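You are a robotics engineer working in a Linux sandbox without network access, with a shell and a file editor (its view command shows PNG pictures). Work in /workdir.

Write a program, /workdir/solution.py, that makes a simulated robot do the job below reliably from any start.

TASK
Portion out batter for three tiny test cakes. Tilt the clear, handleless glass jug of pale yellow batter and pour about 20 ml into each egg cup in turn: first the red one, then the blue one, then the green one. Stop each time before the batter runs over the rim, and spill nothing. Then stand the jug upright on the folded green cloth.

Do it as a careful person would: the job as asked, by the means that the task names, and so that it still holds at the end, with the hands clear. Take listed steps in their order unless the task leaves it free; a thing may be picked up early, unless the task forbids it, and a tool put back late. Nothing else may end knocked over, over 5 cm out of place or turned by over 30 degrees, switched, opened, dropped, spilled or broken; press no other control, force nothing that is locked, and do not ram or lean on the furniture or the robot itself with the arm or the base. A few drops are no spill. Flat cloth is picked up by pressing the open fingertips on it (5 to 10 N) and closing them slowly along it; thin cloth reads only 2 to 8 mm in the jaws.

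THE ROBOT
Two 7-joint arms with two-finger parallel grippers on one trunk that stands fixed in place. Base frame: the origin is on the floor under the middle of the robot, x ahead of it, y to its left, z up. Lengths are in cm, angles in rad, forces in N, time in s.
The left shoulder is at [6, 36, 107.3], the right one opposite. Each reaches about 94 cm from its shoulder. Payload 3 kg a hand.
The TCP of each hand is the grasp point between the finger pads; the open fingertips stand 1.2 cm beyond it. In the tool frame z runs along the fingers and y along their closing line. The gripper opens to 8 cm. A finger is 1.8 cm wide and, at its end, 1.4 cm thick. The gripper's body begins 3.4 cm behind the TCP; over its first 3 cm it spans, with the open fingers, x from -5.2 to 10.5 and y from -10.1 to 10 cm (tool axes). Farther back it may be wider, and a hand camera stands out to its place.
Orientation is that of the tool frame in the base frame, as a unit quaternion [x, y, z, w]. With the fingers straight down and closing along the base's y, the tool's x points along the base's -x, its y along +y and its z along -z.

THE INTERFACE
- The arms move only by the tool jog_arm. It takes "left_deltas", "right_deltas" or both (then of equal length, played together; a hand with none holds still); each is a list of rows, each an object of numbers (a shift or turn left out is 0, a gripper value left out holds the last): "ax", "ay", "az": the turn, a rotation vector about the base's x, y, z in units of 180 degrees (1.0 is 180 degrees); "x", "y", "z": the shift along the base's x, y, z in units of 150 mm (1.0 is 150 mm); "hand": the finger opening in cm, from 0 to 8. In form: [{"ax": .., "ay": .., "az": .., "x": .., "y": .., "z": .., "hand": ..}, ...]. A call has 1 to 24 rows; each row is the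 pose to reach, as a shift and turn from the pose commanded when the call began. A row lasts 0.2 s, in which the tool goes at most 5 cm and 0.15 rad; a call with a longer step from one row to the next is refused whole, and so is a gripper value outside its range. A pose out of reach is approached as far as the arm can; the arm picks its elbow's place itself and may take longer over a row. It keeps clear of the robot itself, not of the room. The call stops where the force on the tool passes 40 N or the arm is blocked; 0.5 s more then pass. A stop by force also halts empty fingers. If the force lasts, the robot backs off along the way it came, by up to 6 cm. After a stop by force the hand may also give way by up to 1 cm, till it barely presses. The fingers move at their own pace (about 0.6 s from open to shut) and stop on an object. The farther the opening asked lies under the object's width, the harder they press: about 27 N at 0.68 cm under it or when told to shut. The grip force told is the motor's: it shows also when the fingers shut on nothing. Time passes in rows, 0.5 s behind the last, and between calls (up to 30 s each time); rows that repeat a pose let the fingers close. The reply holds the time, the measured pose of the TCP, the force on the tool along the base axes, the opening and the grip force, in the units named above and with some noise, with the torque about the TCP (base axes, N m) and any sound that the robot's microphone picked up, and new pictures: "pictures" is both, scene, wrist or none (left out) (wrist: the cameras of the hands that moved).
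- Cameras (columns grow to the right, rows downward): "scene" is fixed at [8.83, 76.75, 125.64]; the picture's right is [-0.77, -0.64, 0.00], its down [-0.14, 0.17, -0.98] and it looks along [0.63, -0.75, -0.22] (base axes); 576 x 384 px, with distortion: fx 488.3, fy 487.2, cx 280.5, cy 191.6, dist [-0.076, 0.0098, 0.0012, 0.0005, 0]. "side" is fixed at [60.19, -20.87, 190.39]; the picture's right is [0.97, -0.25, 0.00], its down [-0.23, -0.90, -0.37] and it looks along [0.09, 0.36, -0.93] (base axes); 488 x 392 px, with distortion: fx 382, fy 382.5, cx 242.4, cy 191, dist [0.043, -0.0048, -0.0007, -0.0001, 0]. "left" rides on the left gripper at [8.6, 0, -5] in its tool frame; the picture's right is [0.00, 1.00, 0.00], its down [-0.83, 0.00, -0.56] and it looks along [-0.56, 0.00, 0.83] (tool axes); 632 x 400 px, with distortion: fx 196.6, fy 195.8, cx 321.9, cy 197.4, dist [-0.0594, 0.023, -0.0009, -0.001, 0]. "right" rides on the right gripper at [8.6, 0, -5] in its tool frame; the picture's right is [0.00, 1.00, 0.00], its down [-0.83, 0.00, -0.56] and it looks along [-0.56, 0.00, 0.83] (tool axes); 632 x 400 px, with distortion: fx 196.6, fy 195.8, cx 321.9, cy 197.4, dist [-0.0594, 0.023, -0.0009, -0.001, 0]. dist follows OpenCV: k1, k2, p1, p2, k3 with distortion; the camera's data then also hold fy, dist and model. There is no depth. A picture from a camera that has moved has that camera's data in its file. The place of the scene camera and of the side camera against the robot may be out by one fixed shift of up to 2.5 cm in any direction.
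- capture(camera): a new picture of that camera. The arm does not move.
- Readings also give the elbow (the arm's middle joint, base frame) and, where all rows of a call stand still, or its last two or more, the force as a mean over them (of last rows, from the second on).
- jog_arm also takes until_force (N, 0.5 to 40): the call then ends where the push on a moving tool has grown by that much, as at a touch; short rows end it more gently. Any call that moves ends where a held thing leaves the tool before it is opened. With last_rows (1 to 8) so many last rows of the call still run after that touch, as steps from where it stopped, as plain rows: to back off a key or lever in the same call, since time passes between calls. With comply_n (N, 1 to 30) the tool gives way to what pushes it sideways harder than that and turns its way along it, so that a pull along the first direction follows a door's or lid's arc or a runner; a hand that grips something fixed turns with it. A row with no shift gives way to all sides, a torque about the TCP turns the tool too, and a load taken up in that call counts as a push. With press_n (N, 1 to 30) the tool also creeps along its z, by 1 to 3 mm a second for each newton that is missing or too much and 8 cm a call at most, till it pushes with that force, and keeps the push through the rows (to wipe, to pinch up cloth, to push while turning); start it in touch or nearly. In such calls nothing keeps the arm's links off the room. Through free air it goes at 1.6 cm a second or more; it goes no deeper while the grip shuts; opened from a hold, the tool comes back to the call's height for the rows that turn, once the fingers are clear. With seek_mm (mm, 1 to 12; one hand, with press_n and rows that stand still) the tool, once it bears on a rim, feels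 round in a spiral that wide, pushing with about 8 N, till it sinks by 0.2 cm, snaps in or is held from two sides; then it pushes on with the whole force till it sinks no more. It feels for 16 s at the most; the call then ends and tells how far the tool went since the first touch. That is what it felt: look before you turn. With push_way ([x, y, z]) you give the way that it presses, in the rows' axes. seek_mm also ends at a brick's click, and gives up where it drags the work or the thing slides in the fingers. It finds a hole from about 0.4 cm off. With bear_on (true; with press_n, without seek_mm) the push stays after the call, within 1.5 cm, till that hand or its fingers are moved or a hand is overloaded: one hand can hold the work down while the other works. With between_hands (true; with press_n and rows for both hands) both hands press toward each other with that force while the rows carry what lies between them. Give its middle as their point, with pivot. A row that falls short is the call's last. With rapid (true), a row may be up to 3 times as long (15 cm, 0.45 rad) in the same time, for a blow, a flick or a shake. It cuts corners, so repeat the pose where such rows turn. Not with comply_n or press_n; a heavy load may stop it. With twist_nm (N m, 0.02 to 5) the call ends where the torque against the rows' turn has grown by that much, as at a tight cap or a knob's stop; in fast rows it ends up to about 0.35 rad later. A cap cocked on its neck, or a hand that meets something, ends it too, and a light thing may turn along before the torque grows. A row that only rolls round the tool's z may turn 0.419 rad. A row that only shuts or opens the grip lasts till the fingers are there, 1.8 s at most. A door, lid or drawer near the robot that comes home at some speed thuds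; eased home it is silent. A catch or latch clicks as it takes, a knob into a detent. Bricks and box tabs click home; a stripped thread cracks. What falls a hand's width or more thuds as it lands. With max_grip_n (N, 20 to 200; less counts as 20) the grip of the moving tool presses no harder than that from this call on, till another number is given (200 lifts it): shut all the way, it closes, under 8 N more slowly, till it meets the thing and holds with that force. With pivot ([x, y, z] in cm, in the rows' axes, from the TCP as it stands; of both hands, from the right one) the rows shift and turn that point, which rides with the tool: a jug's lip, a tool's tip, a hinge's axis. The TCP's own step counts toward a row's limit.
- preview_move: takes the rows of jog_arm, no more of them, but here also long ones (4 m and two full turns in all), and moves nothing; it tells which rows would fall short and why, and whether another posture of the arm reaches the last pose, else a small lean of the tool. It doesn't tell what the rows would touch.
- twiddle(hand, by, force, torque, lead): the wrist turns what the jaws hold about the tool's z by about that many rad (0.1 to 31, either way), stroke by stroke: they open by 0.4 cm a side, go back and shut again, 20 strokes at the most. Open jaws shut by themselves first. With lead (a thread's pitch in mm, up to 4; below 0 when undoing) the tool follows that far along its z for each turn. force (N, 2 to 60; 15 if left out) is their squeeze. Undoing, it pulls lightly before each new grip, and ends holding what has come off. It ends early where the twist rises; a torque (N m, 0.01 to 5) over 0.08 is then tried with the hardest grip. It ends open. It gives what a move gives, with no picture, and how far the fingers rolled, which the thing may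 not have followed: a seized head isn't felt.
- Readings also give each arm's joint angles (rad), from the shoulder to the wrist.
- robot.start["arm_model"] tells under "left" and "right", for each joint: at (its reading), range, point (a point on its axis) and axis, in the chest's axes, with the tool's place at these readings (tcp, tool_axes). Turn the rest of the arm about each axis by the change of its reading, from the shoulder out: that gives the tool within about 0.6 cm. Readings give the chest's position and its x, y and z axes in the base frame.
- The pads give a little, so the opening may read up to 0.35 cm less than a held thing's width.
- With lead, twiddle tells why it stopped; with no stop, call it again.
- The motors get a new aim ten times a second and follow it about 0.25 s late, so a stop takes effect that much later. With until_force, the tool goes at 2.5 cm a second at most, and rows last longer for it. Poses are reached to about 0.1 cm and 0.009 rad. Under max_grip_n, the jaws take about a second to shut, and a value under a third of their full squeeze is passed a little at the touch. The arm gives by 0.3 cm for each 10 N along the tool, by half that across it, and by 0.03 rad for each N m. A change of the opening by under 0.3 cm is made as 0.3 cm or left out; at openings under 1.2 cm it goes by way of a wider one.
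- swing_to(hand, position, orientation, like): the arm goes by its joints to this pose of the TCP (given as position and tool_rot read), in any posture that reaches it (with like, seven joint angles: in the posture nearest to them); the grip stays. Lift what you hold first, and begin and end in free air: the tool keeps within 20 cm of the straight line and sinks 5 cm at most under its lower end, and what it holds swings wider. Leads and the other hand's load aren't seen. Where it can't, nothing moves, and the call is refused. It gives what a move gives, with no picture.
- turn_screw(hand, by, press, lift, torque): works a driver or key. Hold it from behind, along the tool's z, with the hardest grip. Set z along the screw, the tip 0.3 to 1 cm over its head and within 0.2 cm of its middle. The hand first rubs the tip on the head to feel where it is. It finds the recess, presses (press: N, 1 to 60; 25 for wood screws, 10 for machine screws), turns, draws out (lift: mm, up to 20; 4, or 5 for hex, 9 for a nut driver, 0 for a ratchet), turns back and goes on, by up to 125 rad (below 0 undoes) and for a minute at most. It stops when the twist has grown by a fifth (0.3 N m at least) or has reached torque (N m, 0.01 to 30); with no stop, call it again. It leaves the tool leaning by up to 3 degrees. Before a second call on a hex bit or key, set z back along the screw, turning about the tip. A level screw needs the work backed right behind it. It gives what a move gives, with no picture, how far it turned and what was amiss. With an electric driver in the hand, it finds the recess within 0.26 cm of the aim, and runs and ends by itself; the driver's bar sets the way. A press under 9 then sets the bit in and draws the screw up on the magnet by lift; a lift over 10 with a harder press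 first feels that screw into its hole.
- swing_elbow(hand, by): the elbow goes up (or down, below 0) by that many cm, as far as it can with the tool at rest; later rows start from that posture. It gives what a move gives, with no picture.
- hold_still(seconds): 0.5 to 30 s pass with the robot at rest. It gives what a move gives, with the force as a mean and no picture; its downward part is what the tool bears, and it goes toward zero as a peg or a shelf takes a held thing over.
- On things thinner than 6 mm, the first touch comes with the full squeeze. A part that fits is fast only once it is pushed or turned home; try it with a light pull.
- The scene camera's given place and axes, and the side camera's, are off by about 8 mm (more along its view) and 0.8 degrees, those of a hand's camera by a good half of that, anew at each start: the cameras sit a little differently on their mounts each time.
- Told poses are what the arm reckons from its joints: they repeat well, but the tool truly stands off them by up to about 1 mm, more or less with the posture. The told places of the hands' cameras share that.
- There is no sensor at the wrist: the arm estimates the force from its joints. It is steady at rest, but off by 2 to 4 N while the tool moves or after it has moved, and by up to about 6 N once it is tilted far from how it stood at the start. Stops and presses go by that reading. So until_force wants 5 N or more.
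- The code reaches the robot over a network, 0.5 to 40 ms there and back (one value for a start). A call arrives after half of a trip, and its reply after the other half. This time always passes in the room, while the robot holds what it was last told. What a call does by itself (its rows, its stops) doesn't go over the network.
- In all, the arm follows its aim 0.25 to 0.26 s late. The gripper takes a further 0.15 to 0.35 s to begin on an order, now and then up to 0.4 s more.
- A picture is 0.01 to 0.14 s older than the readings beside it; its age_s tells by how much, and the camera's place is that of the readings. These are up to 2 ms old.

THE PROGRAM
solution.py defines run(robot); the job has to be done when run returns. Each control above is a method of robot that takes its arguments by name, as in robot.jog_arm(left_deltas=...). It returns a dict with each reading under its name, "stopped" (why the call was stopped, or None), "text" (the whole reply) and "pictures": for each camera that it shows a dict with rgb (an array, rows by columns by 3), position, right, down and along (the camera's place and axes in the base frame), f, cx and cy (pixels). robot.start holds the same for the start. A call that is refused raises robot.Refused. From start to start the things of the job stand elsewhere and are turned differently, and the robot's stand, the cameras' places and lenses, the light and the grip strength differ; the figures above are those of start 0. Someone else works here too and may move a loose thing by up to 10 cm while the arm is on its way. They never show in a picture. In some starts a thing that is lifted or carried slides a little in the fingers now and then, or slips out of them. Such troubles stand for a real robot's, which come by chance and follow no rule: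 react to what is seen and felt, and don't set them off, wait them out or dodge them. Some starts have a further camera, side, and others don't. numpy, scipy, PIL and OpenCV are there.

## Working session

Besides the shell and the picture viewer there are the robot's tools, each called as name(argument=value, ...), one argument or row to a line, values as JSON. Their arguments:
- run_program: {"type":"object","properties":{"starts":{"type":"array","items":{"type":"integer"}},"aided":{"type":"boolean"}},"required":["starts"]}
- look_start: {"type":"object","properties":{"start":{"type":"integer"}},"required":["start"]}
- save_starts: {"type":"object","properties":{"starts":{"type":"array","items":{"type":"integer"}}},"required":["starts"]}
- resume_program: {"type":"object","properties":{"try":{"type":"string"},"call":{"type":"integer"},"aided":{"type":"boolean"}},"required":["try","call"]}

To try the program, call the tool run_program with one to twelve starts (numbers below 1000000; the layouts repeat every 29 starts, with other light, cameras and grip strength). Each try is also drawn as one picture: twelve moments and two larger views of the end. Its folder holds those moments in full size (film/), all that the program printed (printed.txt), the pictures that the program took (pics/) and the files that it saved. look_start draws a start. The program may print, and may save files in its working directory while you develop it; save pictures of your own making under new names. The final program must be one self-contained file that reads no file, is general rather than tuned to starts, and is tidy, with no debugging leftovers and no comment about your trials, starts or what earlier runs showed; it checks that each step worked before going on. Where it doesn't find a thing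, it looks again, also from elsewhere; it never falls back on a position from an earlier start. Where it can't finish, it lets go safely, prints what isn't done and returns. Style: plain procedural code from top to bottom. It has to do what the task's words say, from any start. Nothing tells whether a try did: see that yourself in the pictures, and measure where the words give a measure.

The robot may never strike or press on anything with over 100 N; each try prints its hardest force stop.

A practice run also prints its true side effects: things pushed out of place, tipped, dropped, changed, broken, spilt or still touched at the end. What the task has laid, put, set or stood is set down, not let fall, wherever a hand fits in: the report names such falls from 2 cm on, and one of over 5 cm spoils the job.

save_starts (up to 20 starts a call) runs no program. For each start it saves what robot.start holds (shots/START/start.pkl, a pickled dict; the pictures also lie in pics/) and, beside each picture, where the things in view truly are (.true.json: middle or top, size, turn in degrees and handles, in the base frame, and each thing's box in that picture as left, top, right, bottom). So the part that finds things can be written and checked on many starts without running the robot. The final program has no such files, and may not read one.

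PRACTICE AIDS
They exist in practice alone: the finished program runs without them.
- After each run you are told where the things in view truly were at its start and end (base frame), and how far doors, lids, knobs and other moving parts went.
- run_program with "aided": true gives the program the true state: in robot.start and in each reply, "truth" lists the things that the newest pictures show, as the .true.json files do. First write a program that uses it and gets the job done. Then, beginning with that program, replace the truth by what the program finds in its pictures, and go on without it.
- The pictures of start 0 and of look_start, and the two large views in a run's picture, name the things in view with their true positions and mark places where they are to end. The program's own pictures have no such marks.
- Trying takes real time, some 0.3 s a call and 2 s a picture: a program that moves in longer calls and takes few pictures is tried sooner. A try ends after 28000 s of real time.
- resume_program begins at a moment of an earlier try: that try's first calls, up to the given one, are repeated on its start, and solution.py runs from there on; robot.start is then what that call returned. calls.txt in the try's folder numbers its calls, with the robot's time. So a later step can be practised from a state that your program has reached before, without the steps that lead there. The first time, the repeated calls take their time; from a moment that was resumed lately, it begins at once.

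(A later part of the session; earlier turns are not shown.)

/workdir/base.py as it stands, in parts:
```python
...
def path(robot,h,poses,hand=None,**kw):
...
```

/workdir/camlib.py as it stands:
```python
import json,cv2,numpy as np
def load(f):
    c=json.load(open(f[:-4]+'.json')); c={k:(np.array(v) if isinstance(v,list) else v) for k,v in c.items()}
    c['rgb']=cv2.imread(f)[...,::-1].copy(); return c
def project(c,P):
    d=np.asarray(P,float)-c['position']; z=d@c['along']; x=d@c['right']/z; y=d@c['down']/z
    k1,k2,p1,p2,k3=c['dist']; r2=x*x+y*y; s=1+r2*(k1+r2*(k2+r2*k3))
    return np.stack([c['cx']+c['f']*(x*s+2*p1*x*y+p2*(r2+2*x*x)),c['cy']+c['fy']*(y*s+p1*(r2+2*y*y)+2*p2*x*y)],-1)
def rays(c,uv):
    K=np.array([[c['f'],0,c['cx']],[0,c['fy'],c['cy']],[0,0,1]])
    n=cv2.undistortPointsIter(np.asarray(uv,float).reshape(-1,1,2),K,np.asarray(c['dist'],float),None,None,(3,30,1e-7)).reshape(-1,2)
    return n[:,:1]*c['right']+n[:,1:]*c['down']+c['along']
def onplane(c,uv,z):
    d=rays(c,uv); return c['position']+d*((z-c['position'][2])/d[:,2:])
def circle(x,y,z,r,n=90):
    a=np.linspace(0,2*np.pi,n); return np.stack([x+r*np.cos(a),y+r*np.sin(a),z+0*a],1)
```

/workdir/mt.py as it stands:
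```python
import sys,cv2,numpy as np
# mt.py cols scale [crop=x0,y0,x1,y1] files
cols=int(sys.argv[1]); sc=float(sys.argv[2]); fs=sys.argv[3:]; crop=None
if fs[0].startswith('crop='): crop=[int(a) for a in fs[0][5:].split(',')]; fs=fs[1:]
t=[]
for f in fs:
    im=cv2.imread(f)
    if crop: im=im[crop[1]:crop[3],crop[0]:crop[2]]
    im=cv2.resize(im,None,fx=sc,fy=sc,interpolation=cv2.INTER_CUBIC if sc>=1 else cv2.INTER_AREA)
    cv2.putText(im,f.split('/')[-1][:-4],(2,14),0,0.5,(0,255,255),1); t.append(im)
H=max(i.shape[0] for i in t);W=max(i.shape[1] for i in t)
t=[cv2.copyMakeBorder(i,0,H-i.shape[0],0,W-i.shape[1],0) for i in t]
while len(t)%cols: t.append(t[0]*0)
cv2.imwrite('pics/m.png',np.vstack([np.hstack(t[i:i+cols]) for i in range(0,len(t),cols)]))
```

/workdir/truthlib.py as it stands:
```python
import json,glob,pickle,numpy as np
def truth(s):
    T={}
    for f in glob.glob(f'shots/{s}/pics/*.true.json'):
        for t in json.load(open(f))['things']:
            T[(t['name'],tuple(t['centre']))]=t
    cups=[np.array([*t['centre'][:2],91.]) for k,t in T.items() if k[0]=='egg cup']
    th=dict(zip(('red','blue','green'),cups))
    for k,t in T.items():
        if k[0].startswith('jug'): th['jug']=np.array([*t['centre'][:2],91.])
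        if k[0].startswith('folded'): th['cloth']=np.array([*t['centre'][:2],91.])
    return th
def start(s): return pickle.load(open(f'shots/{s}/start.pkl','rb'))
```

View /workdir/start0/pics/000_scene.png

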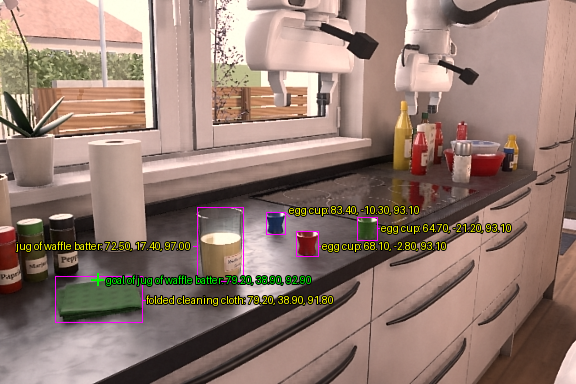

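```bash
cd /workdir && ls runs/007_start0/pics | head -40; sed -n 70,140p runs/007_start0/printed.txt | cut -c1-200 | grep -E "RES|STOP"; head -20 runs/007_start0/calls.txt | cut -c1-200; cat runs/007_start0/pics/*side*.json | head -c 1500
```

```text
000_left.json
000_left.png
000_right.json
000_right.png
000_scene.json
000_scene.png
000_side.json
000_side.png
004_side.json
004_side.png
014_right.json
014_right.png
031_right.json
031_right.png
048_right.json
048_right.png
065_right.json
065_right.png
RES left {'name': 'jug of waffle batter', 'centre': [74.4, 17.2, 97.0], 'size': [8.4, 8.0, 12.0], 'yaw': -79.0, 'tilt': 0, 'foot_top_z': [91.0, 103.0]}
RES alpha 12 z0 0.8621205444498967 {'name': 'jug of waffle batter', 'centre': [74.9, 17.2, 97.0], 'size': [8.4, 8.0, 12.0], 'yaw': -80.0, 'tilt': 0, 'foot_top_z': [91.0, 103.0]}
RES lifted {'name': 'jug of waffle batter', 'centre': [75.0, 17.1, 102.0], 'size': [8.4, 8.0, 12.0], 'yaw': -79.0, 'tilt': 1, 'foot_top_z': [95.9, 108.0]} 12.283984535206383 7.41
RES tilted {'name': 'jug of waffle batter', 'centre': [75.3, 17.1, 101.2], 'size': [8.4, 8.0, 12.0], 'yaw': -84.0, 'tilt': 42, 'foot_top_z': [93.3, 109.1]} 53.82372745602985
RES held {'name': 'jug of waffle batter', 'centre': [75.3, 17.1, 101.2], 'size': [8.4, 8.0, 12.0], 'yaw': -84.0, 'tilt': 42, 'foot_top_z': [93.3, 109.0]} 53.81723944921255
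RES back {'name': 'jug of waffle batter', 'centre': [75.0, 17.1, 102.0], 'size': [8.4, 8.0, 12.0], 'yaw': -79.0, 'tilt': 1, 'foot_top_z': [95.9, 108.0]} 12.290413753310194
RES left {'name': 'jug of waffle batter', 'centre': [75.0, 17.2, 97.0], 'size': [8.4, 8.0, 12.0], 'yaw': -79.0, 'tilt': 0, 'foot_top_z': [91.0, 103.0]}
STOP stopped in row 19 (right hand): the force on the tool changed by as much as was asked; the commanded pose now lies on the row's line, as far along as the tool got
RES touch 3 7 5.230000000000004 [2.9, -1.4, 1.9] stopped in row 19 (right hand): the force on the tool changed by as much as was asked; the commanded pose now lies on the row's line, as far along as t
STOP stopped in row 19 (right hand): the force on the tool changed by as much as was asked; the commanded pose now lies on the row's line, as far along as the tool got
RES touch 5 7 5.150000000000006 [4.0, 1.0, 3.3] stopped in row 19 (right hand): the force on the tool changed by as much as was asked; the commanded pose now lies on the row's line, as far along as th
STOP stopped in row 19 (right hand): the force on the tool changed by as much as was asked; the commanded pose now lies on the row's line, as far along as the tool got
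RES touch 7 7 5.1200000000000045 [3.6, -0.7, 3.4] stopped in row 19 (right hand): the force on the tool changed by as much as was asked; the commanded pose now lies on the row's line, as far along as 
STOP stopped in row 19 (right hand): the force on the tool changed by as much as was asked; the commanded pose now lies on the row's line, as far along as the tool got
RES touch 10 6 5.159999999999997 [2.6, -1.5, 2.4] stopped in row 19 (right hand): the force on the tool changed by as much as was asked; the commanded pose now lies on the row's line, as far along as 
STOP stopped in row 18 (right hand): the force on the tool changed by as much as was asked; the commanded pose now lies on the row's line, as far along as the tool got
RES touch 12 3 6.109999999999999 [1.4, -1.6, 1.7] stopped in row 18 (right hand): the force on the tool changed by as much as was asked; the commanded pose now lies on the row's line, as far along as 
STOP stopped in row 17 (right hand): the force on the tool changed by as much as was asked; the commanded pose now lies on the row's line, as far along as the tool got
RES touch 14 0 6.1299999999999955 [2.4, -1.4, 2.9] stopped in row 17 (right hand): the force on the tool changed by as much as was asked; the commanded pose now lies on the row's line, as far along as
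STOP stopped in row 12 (right hand): the force on the tool changed by as much as was asked; the commanded pose now lies on the row's line, as far along as the tool got
RES touch 6 0 8.069999999999993 [3.3, 0.4, 0.8] stopped in row 12 (right hand): the force on the tool changed by as much as was asked; the commanded pose now lies on the row's line, as far along as th
STOP stopped in row 12 (right hand): the force on the tool changed by as much as was asked; the commanded pose now lies on the row's line, as far along as the tool got
RES touch 9 0 8.090000000000003 [3.7, -1.1, 1.1] stopped in row 12 (right hand): the force on the tool changed by as much as was asked; the commanded pose now lies on the row's line, as far along as t
1 2.6 s jog_arm
2 5.8 s swing_to
3 5.8 s capture
4 7.3 s jog_arm
5 8.3 s jog_arm
6 10.0 s jog_arm
7 12.1 s jog_arm
8 14.0 s jog_arm
9 15.6 s jog_arm
10 18.7 s jog_arm
11 18.8 s capture
12 23.3 s hold_still
13 26.4 s jog_arm
14 28.0 s jog_arm
15 29.9 s jog_arm
16 31.6 s jog_arm
17 32.6 s jog_arm
18 33.5 s jog_arm
19 35.4 s jog_arm
20 37.4 s jog_arm
{"position": [60.19, -20.87, 190.39], "right": [0.9676, -0.2525, 0.0], "down": [-0.2344, -0.8984, -0.3715], "along": [0.0938, 0.3594, -0.9285], "f": 382.0, "cx": 242.4, "cy": 191.0, "fy": 382.5, "dist": [0.043, -0.0048, -0.0007, -0.0001, 0], "model": "radial", "age_s": 0.085}{"position": [60.19, -20.87, 190.39], "right": [0.9676, -0.2525, 0.0], "down": [-0.2344, -0.8984, -0.3715], "along": [0.0938, 0.3594, -0.9285], "f": 382.0, "cx": 242.4, "cy": 191.0, "fy": 382.5, "dist": [0.043, -0.0048, -0.0007, -0.0001, 0], "model": "radial", "age_s": 0.069}
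```

View /workdir/runs/007_start0/film.png

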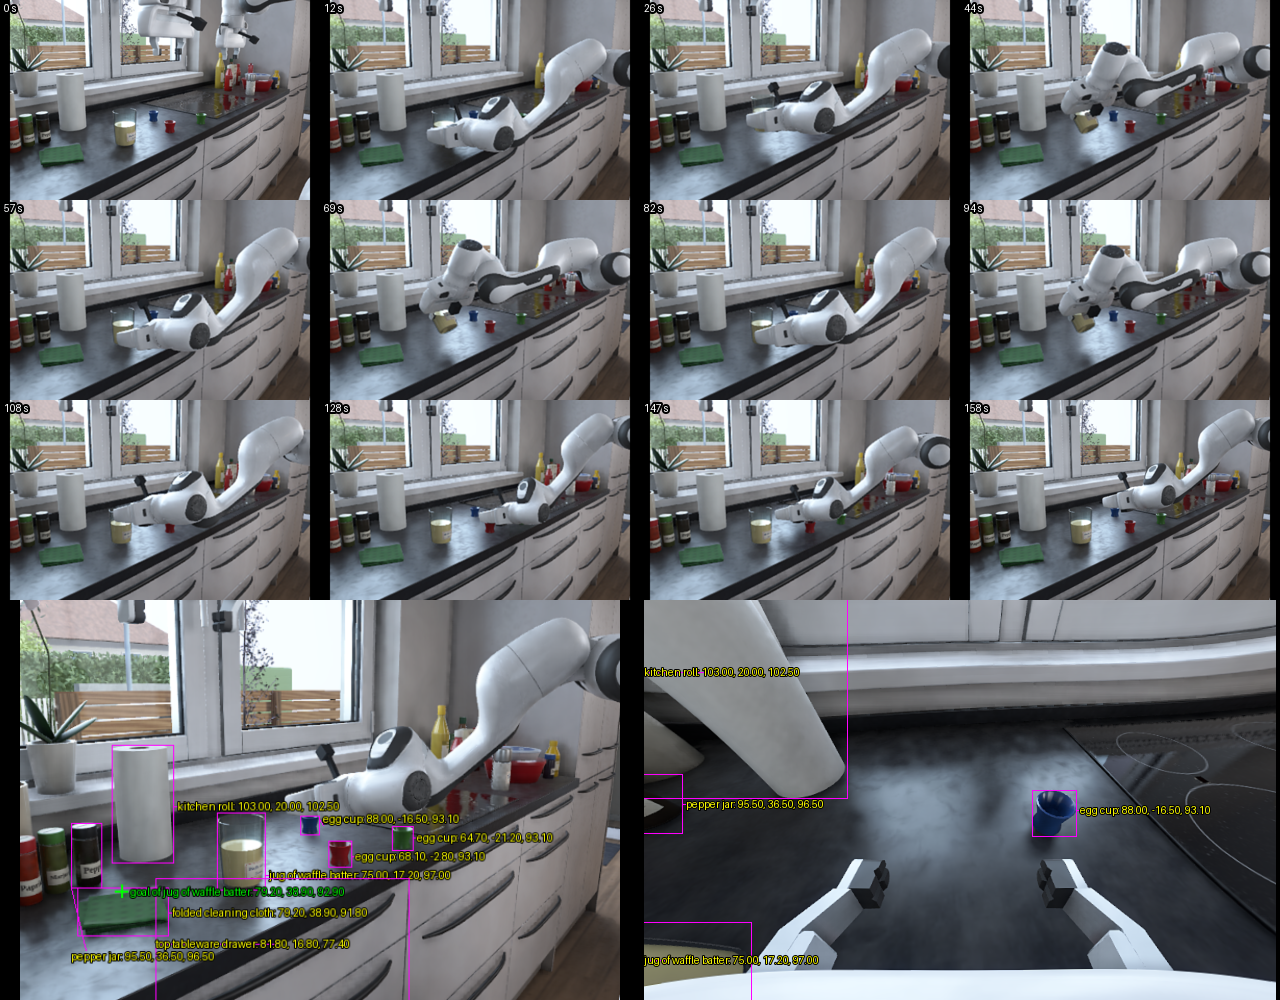

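```bash
cd /workdir && python3 mt.py 2 1 shots/3/pics/000_left.png shots/3/pics/000_right.png shots/12/pics/000_left.png shots/12/pics/000_right.png runs/007_start0/pics/031_right.png runs/003_start0/pics/$(ls runs/003_start0/pics | grep right.png | sed -n 3p); ls runs/003_start0/pics runs/004_start0/pics runs/006_start0/pics | grep png | tr '\n' ' '
```

```text
000_left.png 000_right.png 000_scene.png 000_side.png 003_right.png 006_right.png 008_right.png 010_right.png 013_right.png 015_right.png 017_right.png 019_right.png 020_scene.png 021_side.png 000_left.png 000_right.png 000_scene.png 000_side.png 006_left.png 009_left.png 012_side.png 017_left.png 020_left.png 023_side.png 028_left.png 031_left.png 034_side.png 039_left.png 042_left.png 045_side.png 050_left.png 053_left.png 056_side.png 061_left.png 064_left.png 067_side.png 072_left.png 075_left.png 078_side.png 037_left.png 039_left.png 041_left.png 043_left.png 046_left.png 048_left.png 050_left.png 052_left.png 054_left.png 056_left.png 058_left.png 061_left.png 063_left.png 064_scene.png 065_left.png 066_scene.png 067_left.png 068_scene.png 069_left.png 070_scene.png 071_left.png 072_scene.png 073_left.png 074_scene.png 075_left.png 076_scene.png 077_left.png 078_scene.png 079_left.png 080_scene.png 081_left.png 082_scene.png 083_left.png 084_scene.png 085_left.png 086_scene.png 087_left.png 088_scene.png 089_left.png 090_scene.png 091_left.png 092_scene.png 093_left.png 094_scene.png 095_left.png 096_scene.png 097_left.png 098_scene.png 099_left.png 100_scene.png 101_left.png 102_scene.png 103_left.png 104_scene.png 105_left.png 106_scene.png 107_left.png 108_scene.png 109_left.png 110_scene.png 111_left.png 112_scene.png 113_left.png 114_scene.png 116_left.png 117_left.png 118_left.png 119_left.png 120_left.png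 121_left.png 124_left.png 125_right.png 129_left.png 
```

View /workdir/pics/m.png

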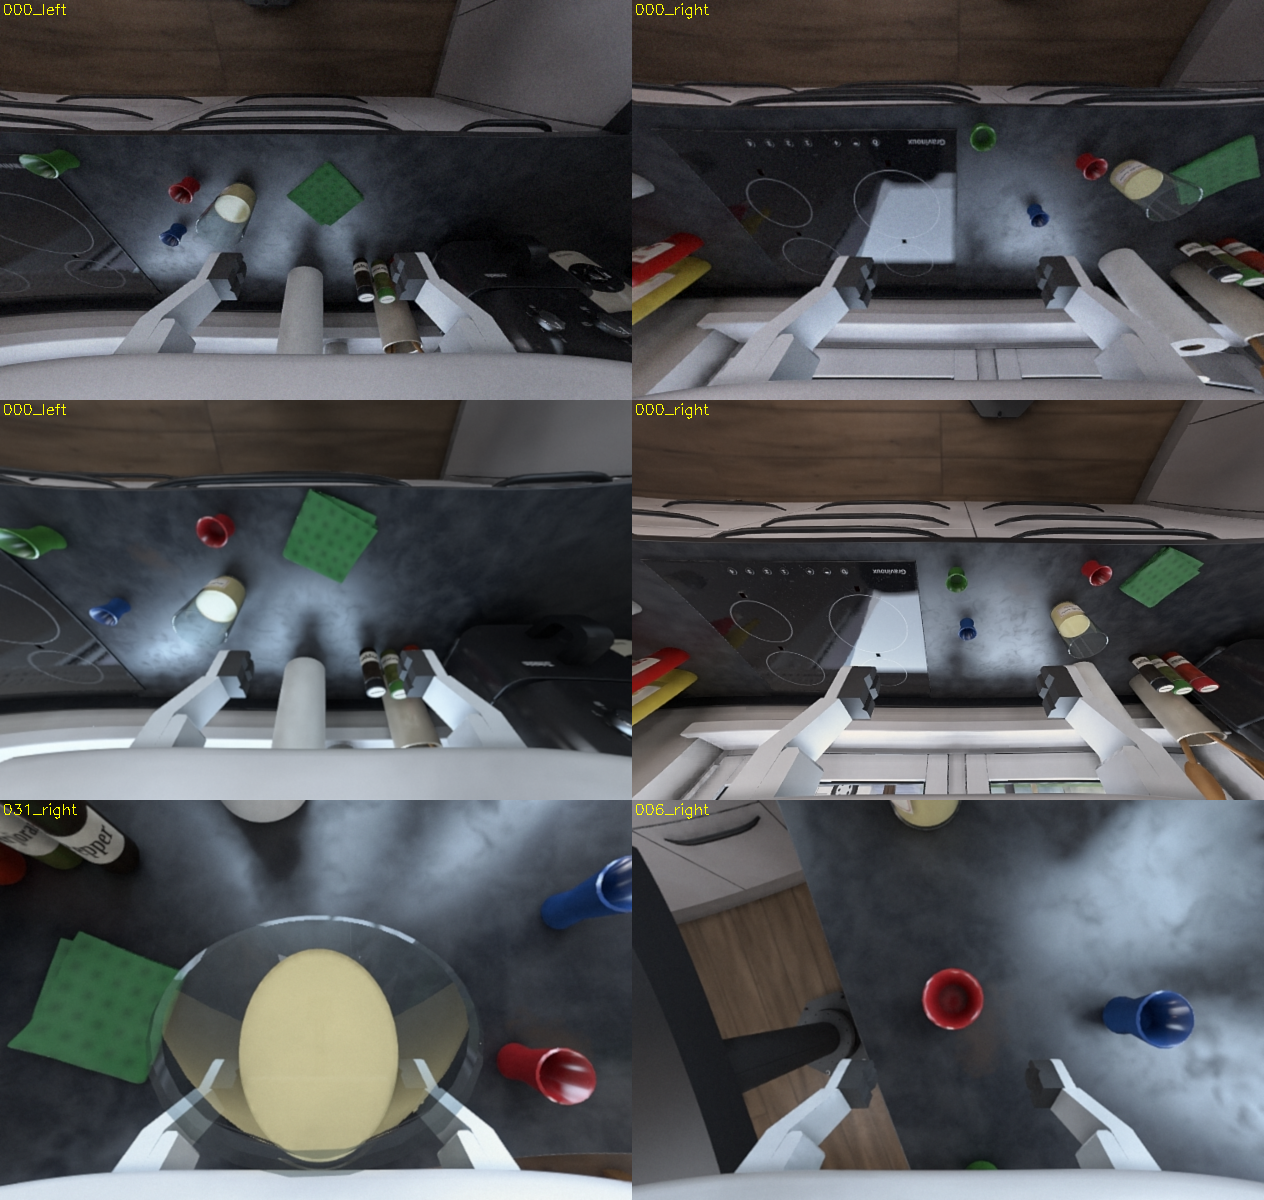

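```bash
cd /workdir && cat runs/006_start0/printed.txt | cut -c1-120 | tail -48; cd runs/006_start0/pics; python3 - <<'E'
import sys; sys.path.insert(0,'/workdir')
from camlib import *
c=load('063_left.png'); print(project(c,[68.1,-2.8,95.3]), c['position'])
E
cd /workdir; python3 mt.py 6 2.6 crop=280,90,360,180 $(for n in 058 061 063 065 069 073 077 081 085 089 093 097 101 105 109 113 116 117 118 119 120 121 124 129; do echo runs/006_start0/pics/${n}_left.png; done)
```

```text
go left [ 68.26  11.32 100.09] err [-0.06  0.04  0.02] 0.0038 q [0.093, 0.382, 0.099, 1.937, 1.436, 1.0, 0.939] F [1.9, 
go right [61.61 -2.8  99.3 ] err [-0.03 -0.06 -0.01] 0.0045 q [0.644, 0.237, -0.126, 2.121, -1.084, 0.339, -1.646] F [0.
50.4 50.12 None 0.0
50.8 50.48 None 0.0
51.199999999999996 51.21 None 0.0
51.599999999999994 51.21 None 0.0
51.99999999999999 51.93 None 0.0
52.39999999999999 52.66 None 0.0
52.79999999999999 52.66 None 0.0
53.19999999999999 53.27 None 0.0
53.59999999999999 53.27 None 0.0
53.999999999999986 54.0 None 0.0
54.399999999999984 54.36 None 0.0012345679012345679
54.79999999999998 54.61 None 0.0
55.19999999999998 54.98 None 0.04218362282878412
55.19999999999998 54.98 None 0.05707196029776675
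55.19999999999998 54.98 None 0.11786600496277916
55.19999999999998 54.98 None 0.11042183622828784
55.19999999999998 54.98 None 0.09801488833746898
55.19999999999998 54.98 None 0.13580246913580246
55.19999999999998 54.98 None 0.16419753086419753
55.19999999999998 54.98 None 0.19006211180124225
55.19999999999998 54.98 None 0.20471464019851116
55.19999999999998 54.98 None 0.22704714640198512
55.19999999999998 54.98 None 0.23821339950372208
55.19999999999998 54.98 None 0.23703703703703705
55.19999999999998 54.98 None 0.3074074074074074
55.19999999999998 54.98 None 0.31265508684863524
55.19999999999998 54.98 None 0.34987593052109184
55.19999999999998 54.98 None 0.315527950310559
55.19999999999998 54.98 None 0.3163771712158809
55.19999999999998 54.98 None 0.31265508684863524
55.19999999999998 54.98 None 0.31234567901234567
55.19999999999998 54.98 None 0.34863523573200994
55.19999999999998 54.98 None 0.37344913151364767
55.19999999999998 54.98 None 0.33540372670807456
55.19999999999998 54.98 None 0.3548387096774194
55.19999999999998 54.98 None 0.3506172839506173
55.19999999999998 54.98 None 0.3411910669975186
55.19999999999998 54.98 None 0.3535980148883375
go right [52.97 -2.8  99.5 ] err [-0.02  0.04  0.08] 0.003 q [0.792, 0.056, -0.122, 2.346, -1.74, 0.538, -0.946] F [2.9,
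go right [ 52.97  -2.8  108.67] err [-0.04  0.05 -0.03] 0.003 q [0.784, -0.113, -0.112, 2.344, -1.468, 0.546, -1.276] F 
[346.53256271 148.50668775] [ 68.04  12.28 110.14]
```

View /workdir/pics/m.png

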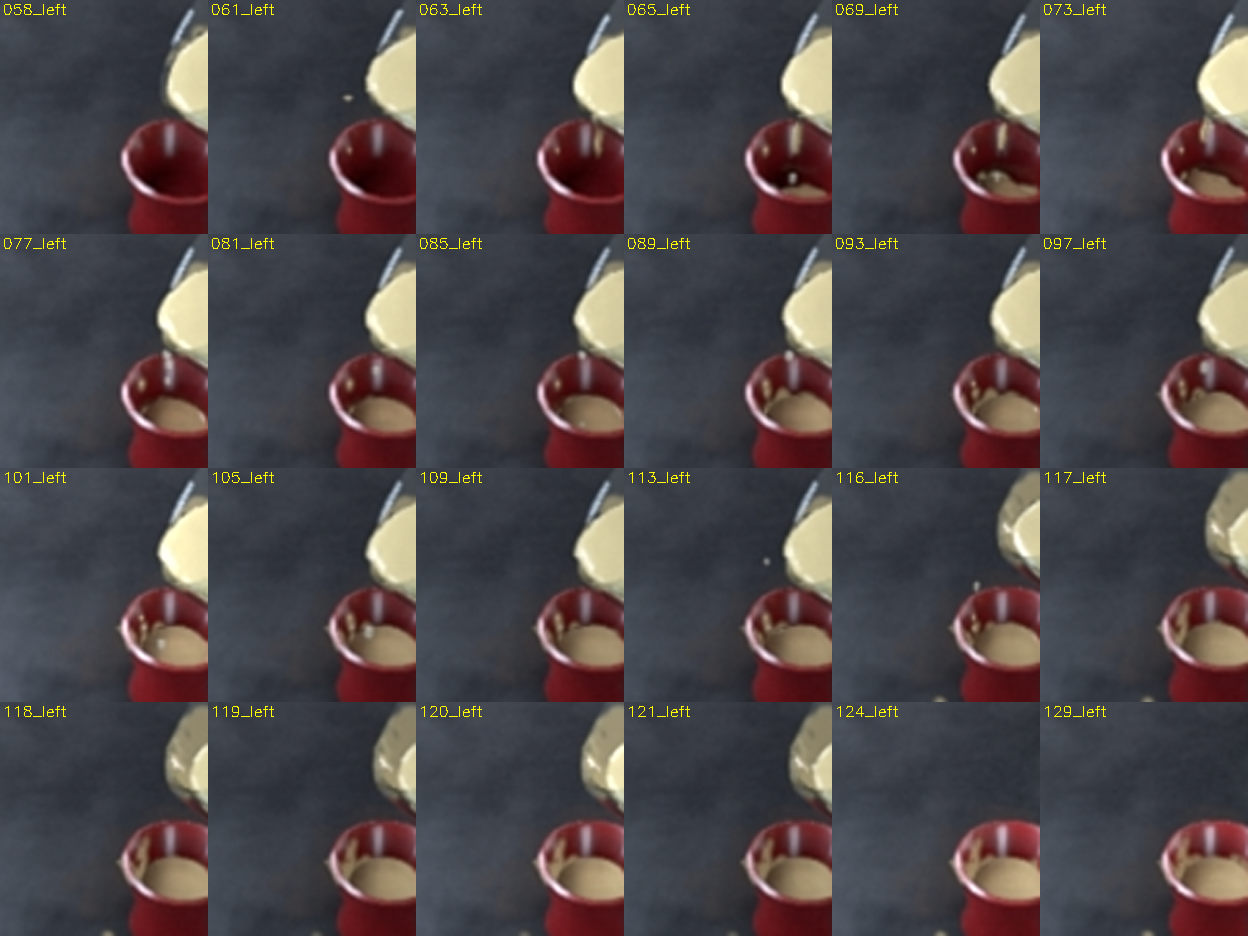

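```bash
cd /workdir && python3 mt.py 2 2 crop=160,230,480,400 shots/3/pics/000_left.png shots/3/pics/000_right.png runs/003_start0/pics/003_right.png runs/003_start0/pics/013_right.png runs/004_start0/pics/006_left.png runs/006_start0/pics/063_left.png; cat runs/003_start0/printed.txt | cut -c1-150 | head -30
```

```text
[{'name': 'jug of waffle batter', 'centre': [72.5, 17.4, 97.0], 'size': [8.4, 8.0, 12.0], 'yaw': -79.0, 'tilt': 0, 'foot_top_z': [91.0, 103.0]}, {'nam
go left [ 46.02  42.33 132.25] err [-0.04  0.03  0.02] 0.002 q [0.002, -0.421, -0.117, 1.852, -0.045, 1.707, -0.113] F [0.7, -1.5, -0.8] w 8.0 t 2.1
[ 0.48848701  0.02915838 -0.13863331  1.98391222  0.88808049  0.77748427
  1.72501026] True
swing clock: 4.9
left_position: [46.01, 42.34, 132.25]
left_tool_rot: [0.001, 1.0, 0.0, 0.001]
left_wrist_force: [-0.4, -0.8, -0.8]
left_wrist_torque: [0.05, -0.07, -0.04]
left_width: 8.0
left_grip_force: 0.1
left_joint angles: [0.002, -0.421, -0.115, 1.85, -0.047, 1.707, -0.112]
left_elbow: [0.6, 37.0, 139.5]
right_position: [63.97, -7.97, 115.97]
right_tool_rot: [0.758, 0.529, 0.312, -0.219]
right_wrist_force: [0.1, 0.7, 0.8]
right_wrist_torque: [-0.17, -0.09, 0.02]
right_width: 8.0
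right_grip_force: 0.1
right_joint angles: [0.319, 0.03, 0.033, 1.984, 0.878, 0.775, 1.735]
right_elbow: [14.6, -32.88, 138.59]
chest position: [0.01, 0.01, 107.3]
chest axes: [[1.0, 0.0, -0.0001], [0.0, 1.0, -0.0001], [0.0001, 0.0001, 1.0]]
taken
[{'name': 'jug of waffle batter', 'centre': [72.5, 17.4, 97.0], 'size': [8.4, 8.0, 12.0], 'yaw': -79.0, 'tilt': 0, 'foot_top_z': [91.0, 103.0]}, {'nam
go right [ 66.62  -6.87 101.05] err [ 0.02 -0.02  0.05] 0.0067 q [0.354, 0.297, 0.044, 1.953, 0.78, 0.616, 1.721] F [0.1, -0.2, 0.0] w 8.0 t 6.6
go right [ 65.61  -9.77 101.05] err [-0.03  0.04  0.05] 0.0022 q [0.138, 0.251, 0.166, 2.077, 1.531, 0.735, 1.0] F [-1.7, -1.1, 0.4] w 8.0 t 8.2
go right [ 66.62  -6.87 115.05] err [0.03 0.   0.01] 0.0056 q [0.284, 0.148, 0.087, 1.813, 0.571, 0.852, 1.981] F [0.1, 2.9, 0.7] w 8.0 t 9.8
go right [ 71.02  13.33 109.05] err [-0.01  0.02  0.07] 0.002 q [1.044, 0.749, -0.689, 1.223, 0.993, 0.974, 2.075] F [0.6, -0.8, 0.7] w 8.0 t 12.0
go right [ 68.4    6.12 111.  ] err [-0.01  0.09  0.07] 0.0072 q [0.902, 0.387, -0.452, 1.756, 1.798, 0.77, 1.162] F [0.2, 0.1, 0.0] w 8.0 t 14.0
```

View /workdir/pics/m.png

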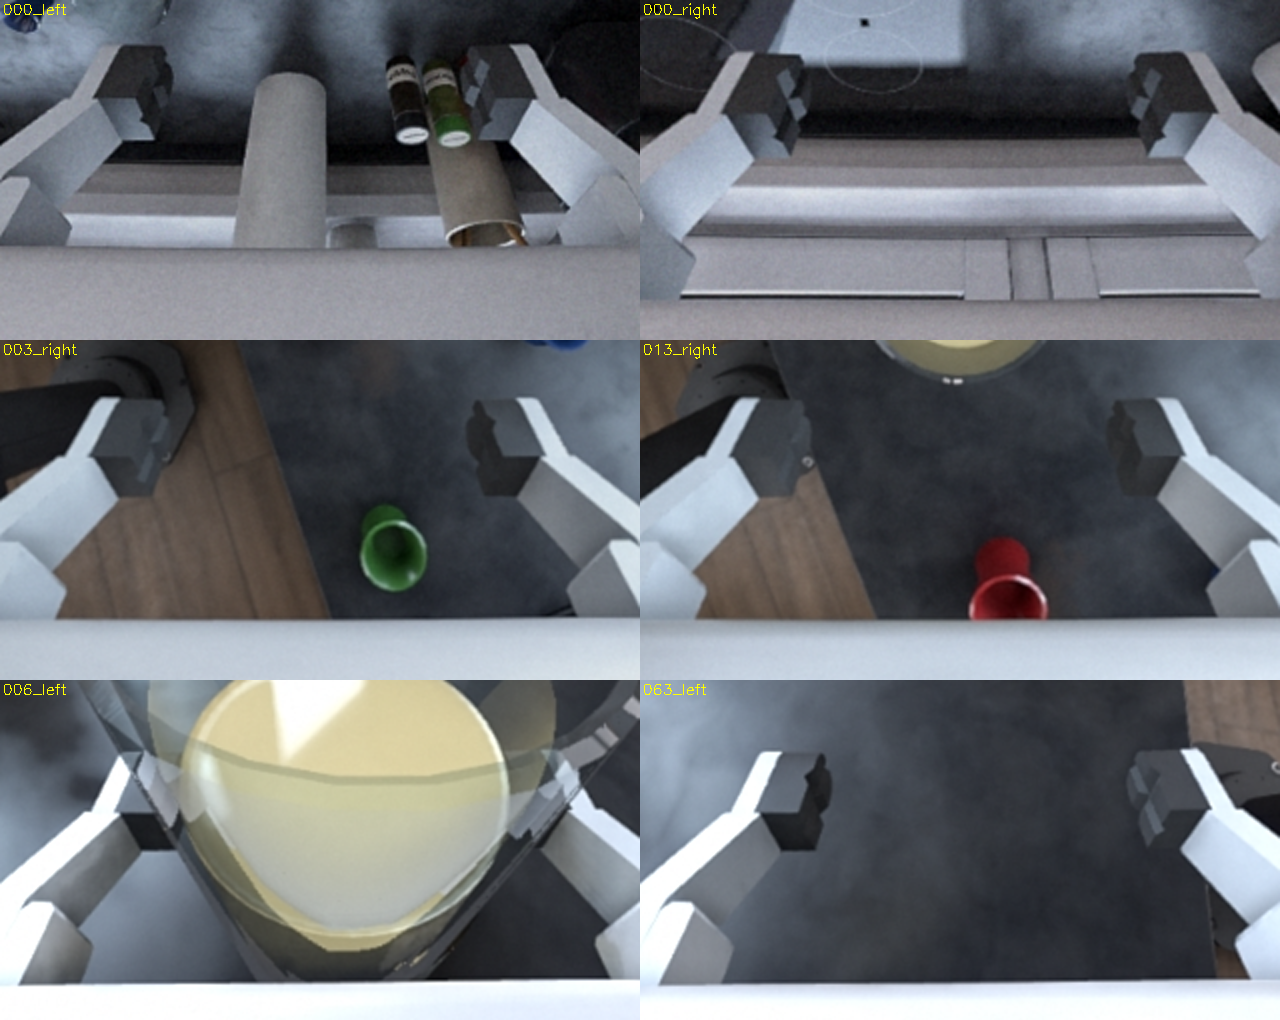

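```bash
cd /workdir && python3 mt.py 2 4 crop=110,250,270,390 runs/006_start0/pics/063_left.png runs/003_start0/pics/013_right.png; cp pics/m.png pics/m1.png;  python3 mt.py 2 4 crop=380,250,540,390 runs/006_start0/pics/063_left.png runs/003_start0/pics/013_right.png; python3 -c "
import cv2,numpy as np
cv2.imwrite('pics/m.png',np.vstack([cv2.imread('pics/m1.png'),cv2.imread('pics/m.png')]))"; cat runs/006_start0/pics/063_left.json; echo; cat runs/003_start0/pics/013_right.json; python3 -c "
from truthlib import *
s=start(3); print(s.keys()); print({k:v for k,v in s['pictures']['left'].items() if k!='rgb'})"
```

```text
{"position": [68.04, 12.28, 110.14], "right": [-0.9847, -0.1745, 0.0005], "down": [-0.1499, 0.8443, -0.5144], "along": [0.0894, -0.5066, -0.8575], "f": 196.6, "cx": 321.9, "cy": 197.4, "fy": 195.8, "dist": [-0.0594, 0.023, -0.0009, -0.001, 0], "model": "radial", "age_s": 0.029}
{"position": [72.55, 17.38, 118.2], "right": [0.9396, -0.3422, -0.0004], "down": [-0.3422, -0.9396, 0.0015], "along": [-0.0009, -0.0012, -1.0], "f": 196.6, "cx": 321.9, "cy": 197.4, "fy": 195.8, "dist": [-0.0594, 0.023, -0.0009, -0.001, 0], "model": "radial", "age_s": 0.024}dict_keys(['stopped', 'text', 'clock', 'left_position', 'left_tool_rot', 'left_wrist_force', 'left_wrist_torque', 'left_width', 'left_grip_force', 'left_joint angles', 'left_elbow', 'right_position', 'right_tool_rot', 'right_wrist_force', 'right_wrist_torque', 'right_width', 'right_grip_force', 'right_joint angles', 'right_elbow', 'chest position', 'chest axes', 'pictures', 'arm_model'])
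{'position': array([ 47.43,  24.84, 127.61]), 'right': array([2.e-04, 1.e+00, 4.e-04]), 'down': array([ 8.267e-01, -4.000e-04,  5.626e-01]), 'along': array([ 5.626e-01,  2.000e-04, -8.267e-01]), 'f': 196.6, 'cx': 321.9, 'cy': 197.4, 'fy': 195.8, 'dist': array([-0.0594,  0.023 , -0.0009, -0.001 ,  0.    ]), 'model': 'radial', 'age_s': 0.028}
```

View /workdir/pics/m.png

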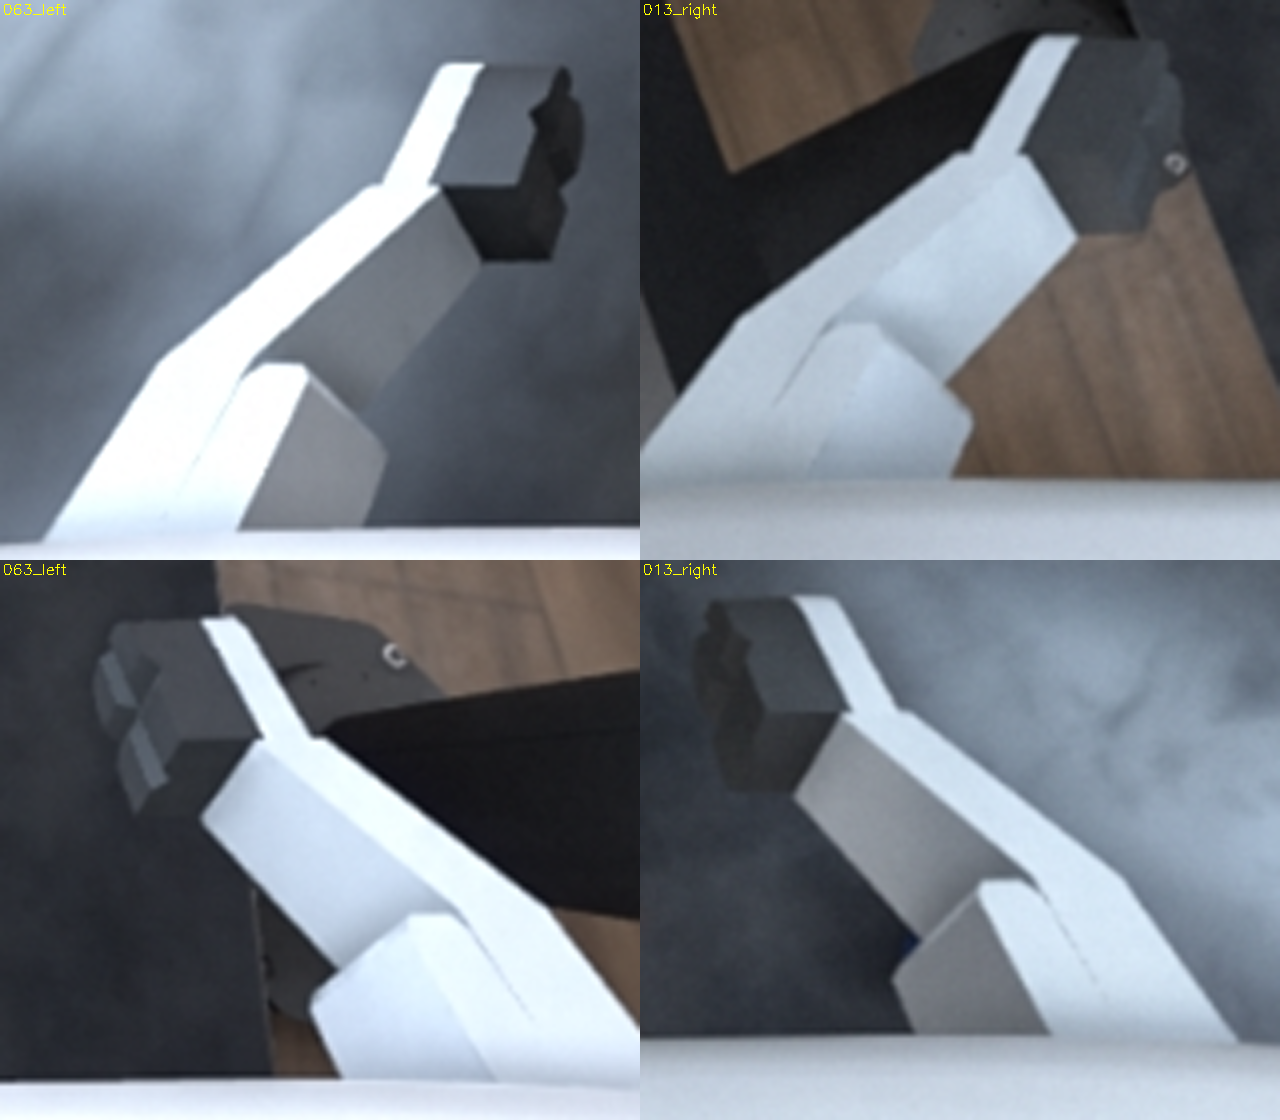

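```bash
cd /workdir && python3 - <<'E'
from camlib import *
c=load('runs/006_start0/pics/063_left.png')
c.update(position=np.array([8.6,0,-5]),right=np.array([0,1,0.]),down=np.array([-.8267,0,-.5626]),along=np.array([-.5626,0,.8267]))
def bp(pts,x0,y0,ox,oy):
    uv=(np.array(pts,float)-[ox,oy]+0.5)/4-0.5+[x0,y0]; d=rays(c,uv); P=c['position']+d*((0.9-8.6)/d[:,:1]); print(np.round(P[:,1:],2).tolist())
bp([(48,538),(160,360),(368,186),(383,184),(443,65),(484,65),(428,184)],110,250,0,0)
bp([(640,1028),(550,908),(324,739),(311,738),(238,618),(201,619),(264,738)],380,250,0,560)
bp([(640,445),(738,320),(957,154),(970,152),(1038,36),(1079,36),(1016,153)],110,250,640,0)
bp([(1238,1040),(1127,878),(913,713),(898,710),(834,597),(793,597),(850,711)],380,250,640,560)
E
```

```text
[[-5.85, -3.46], [-5.89, -2.4], [-4.88, -0.86], [-4.74, -0.83], [-4.73, 0.62], [-4.24, 0.63], [-4.28, -0.82]]
[[6.76, -3.07], [6.78, -2.32], [5.71, -0.81], [5.58, -0.8], [5.53, 0.69], [5.08, 0.69], [5.09, -0.79]]
[[-6.7, -2.93], [-6.67, -2.09], [-5.6, -0.52], [-5.47, -0.49], [-5.45, 1.02], [-4.95, 1.03], [-4.98, -0.5]]
[[6.38, -3.15], [6.42, -2.1], [5.33, -0.51], [5.18, -0.48], [5.14, 1.0], [4.64, 1.01], [4.66, -0.48]]
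```

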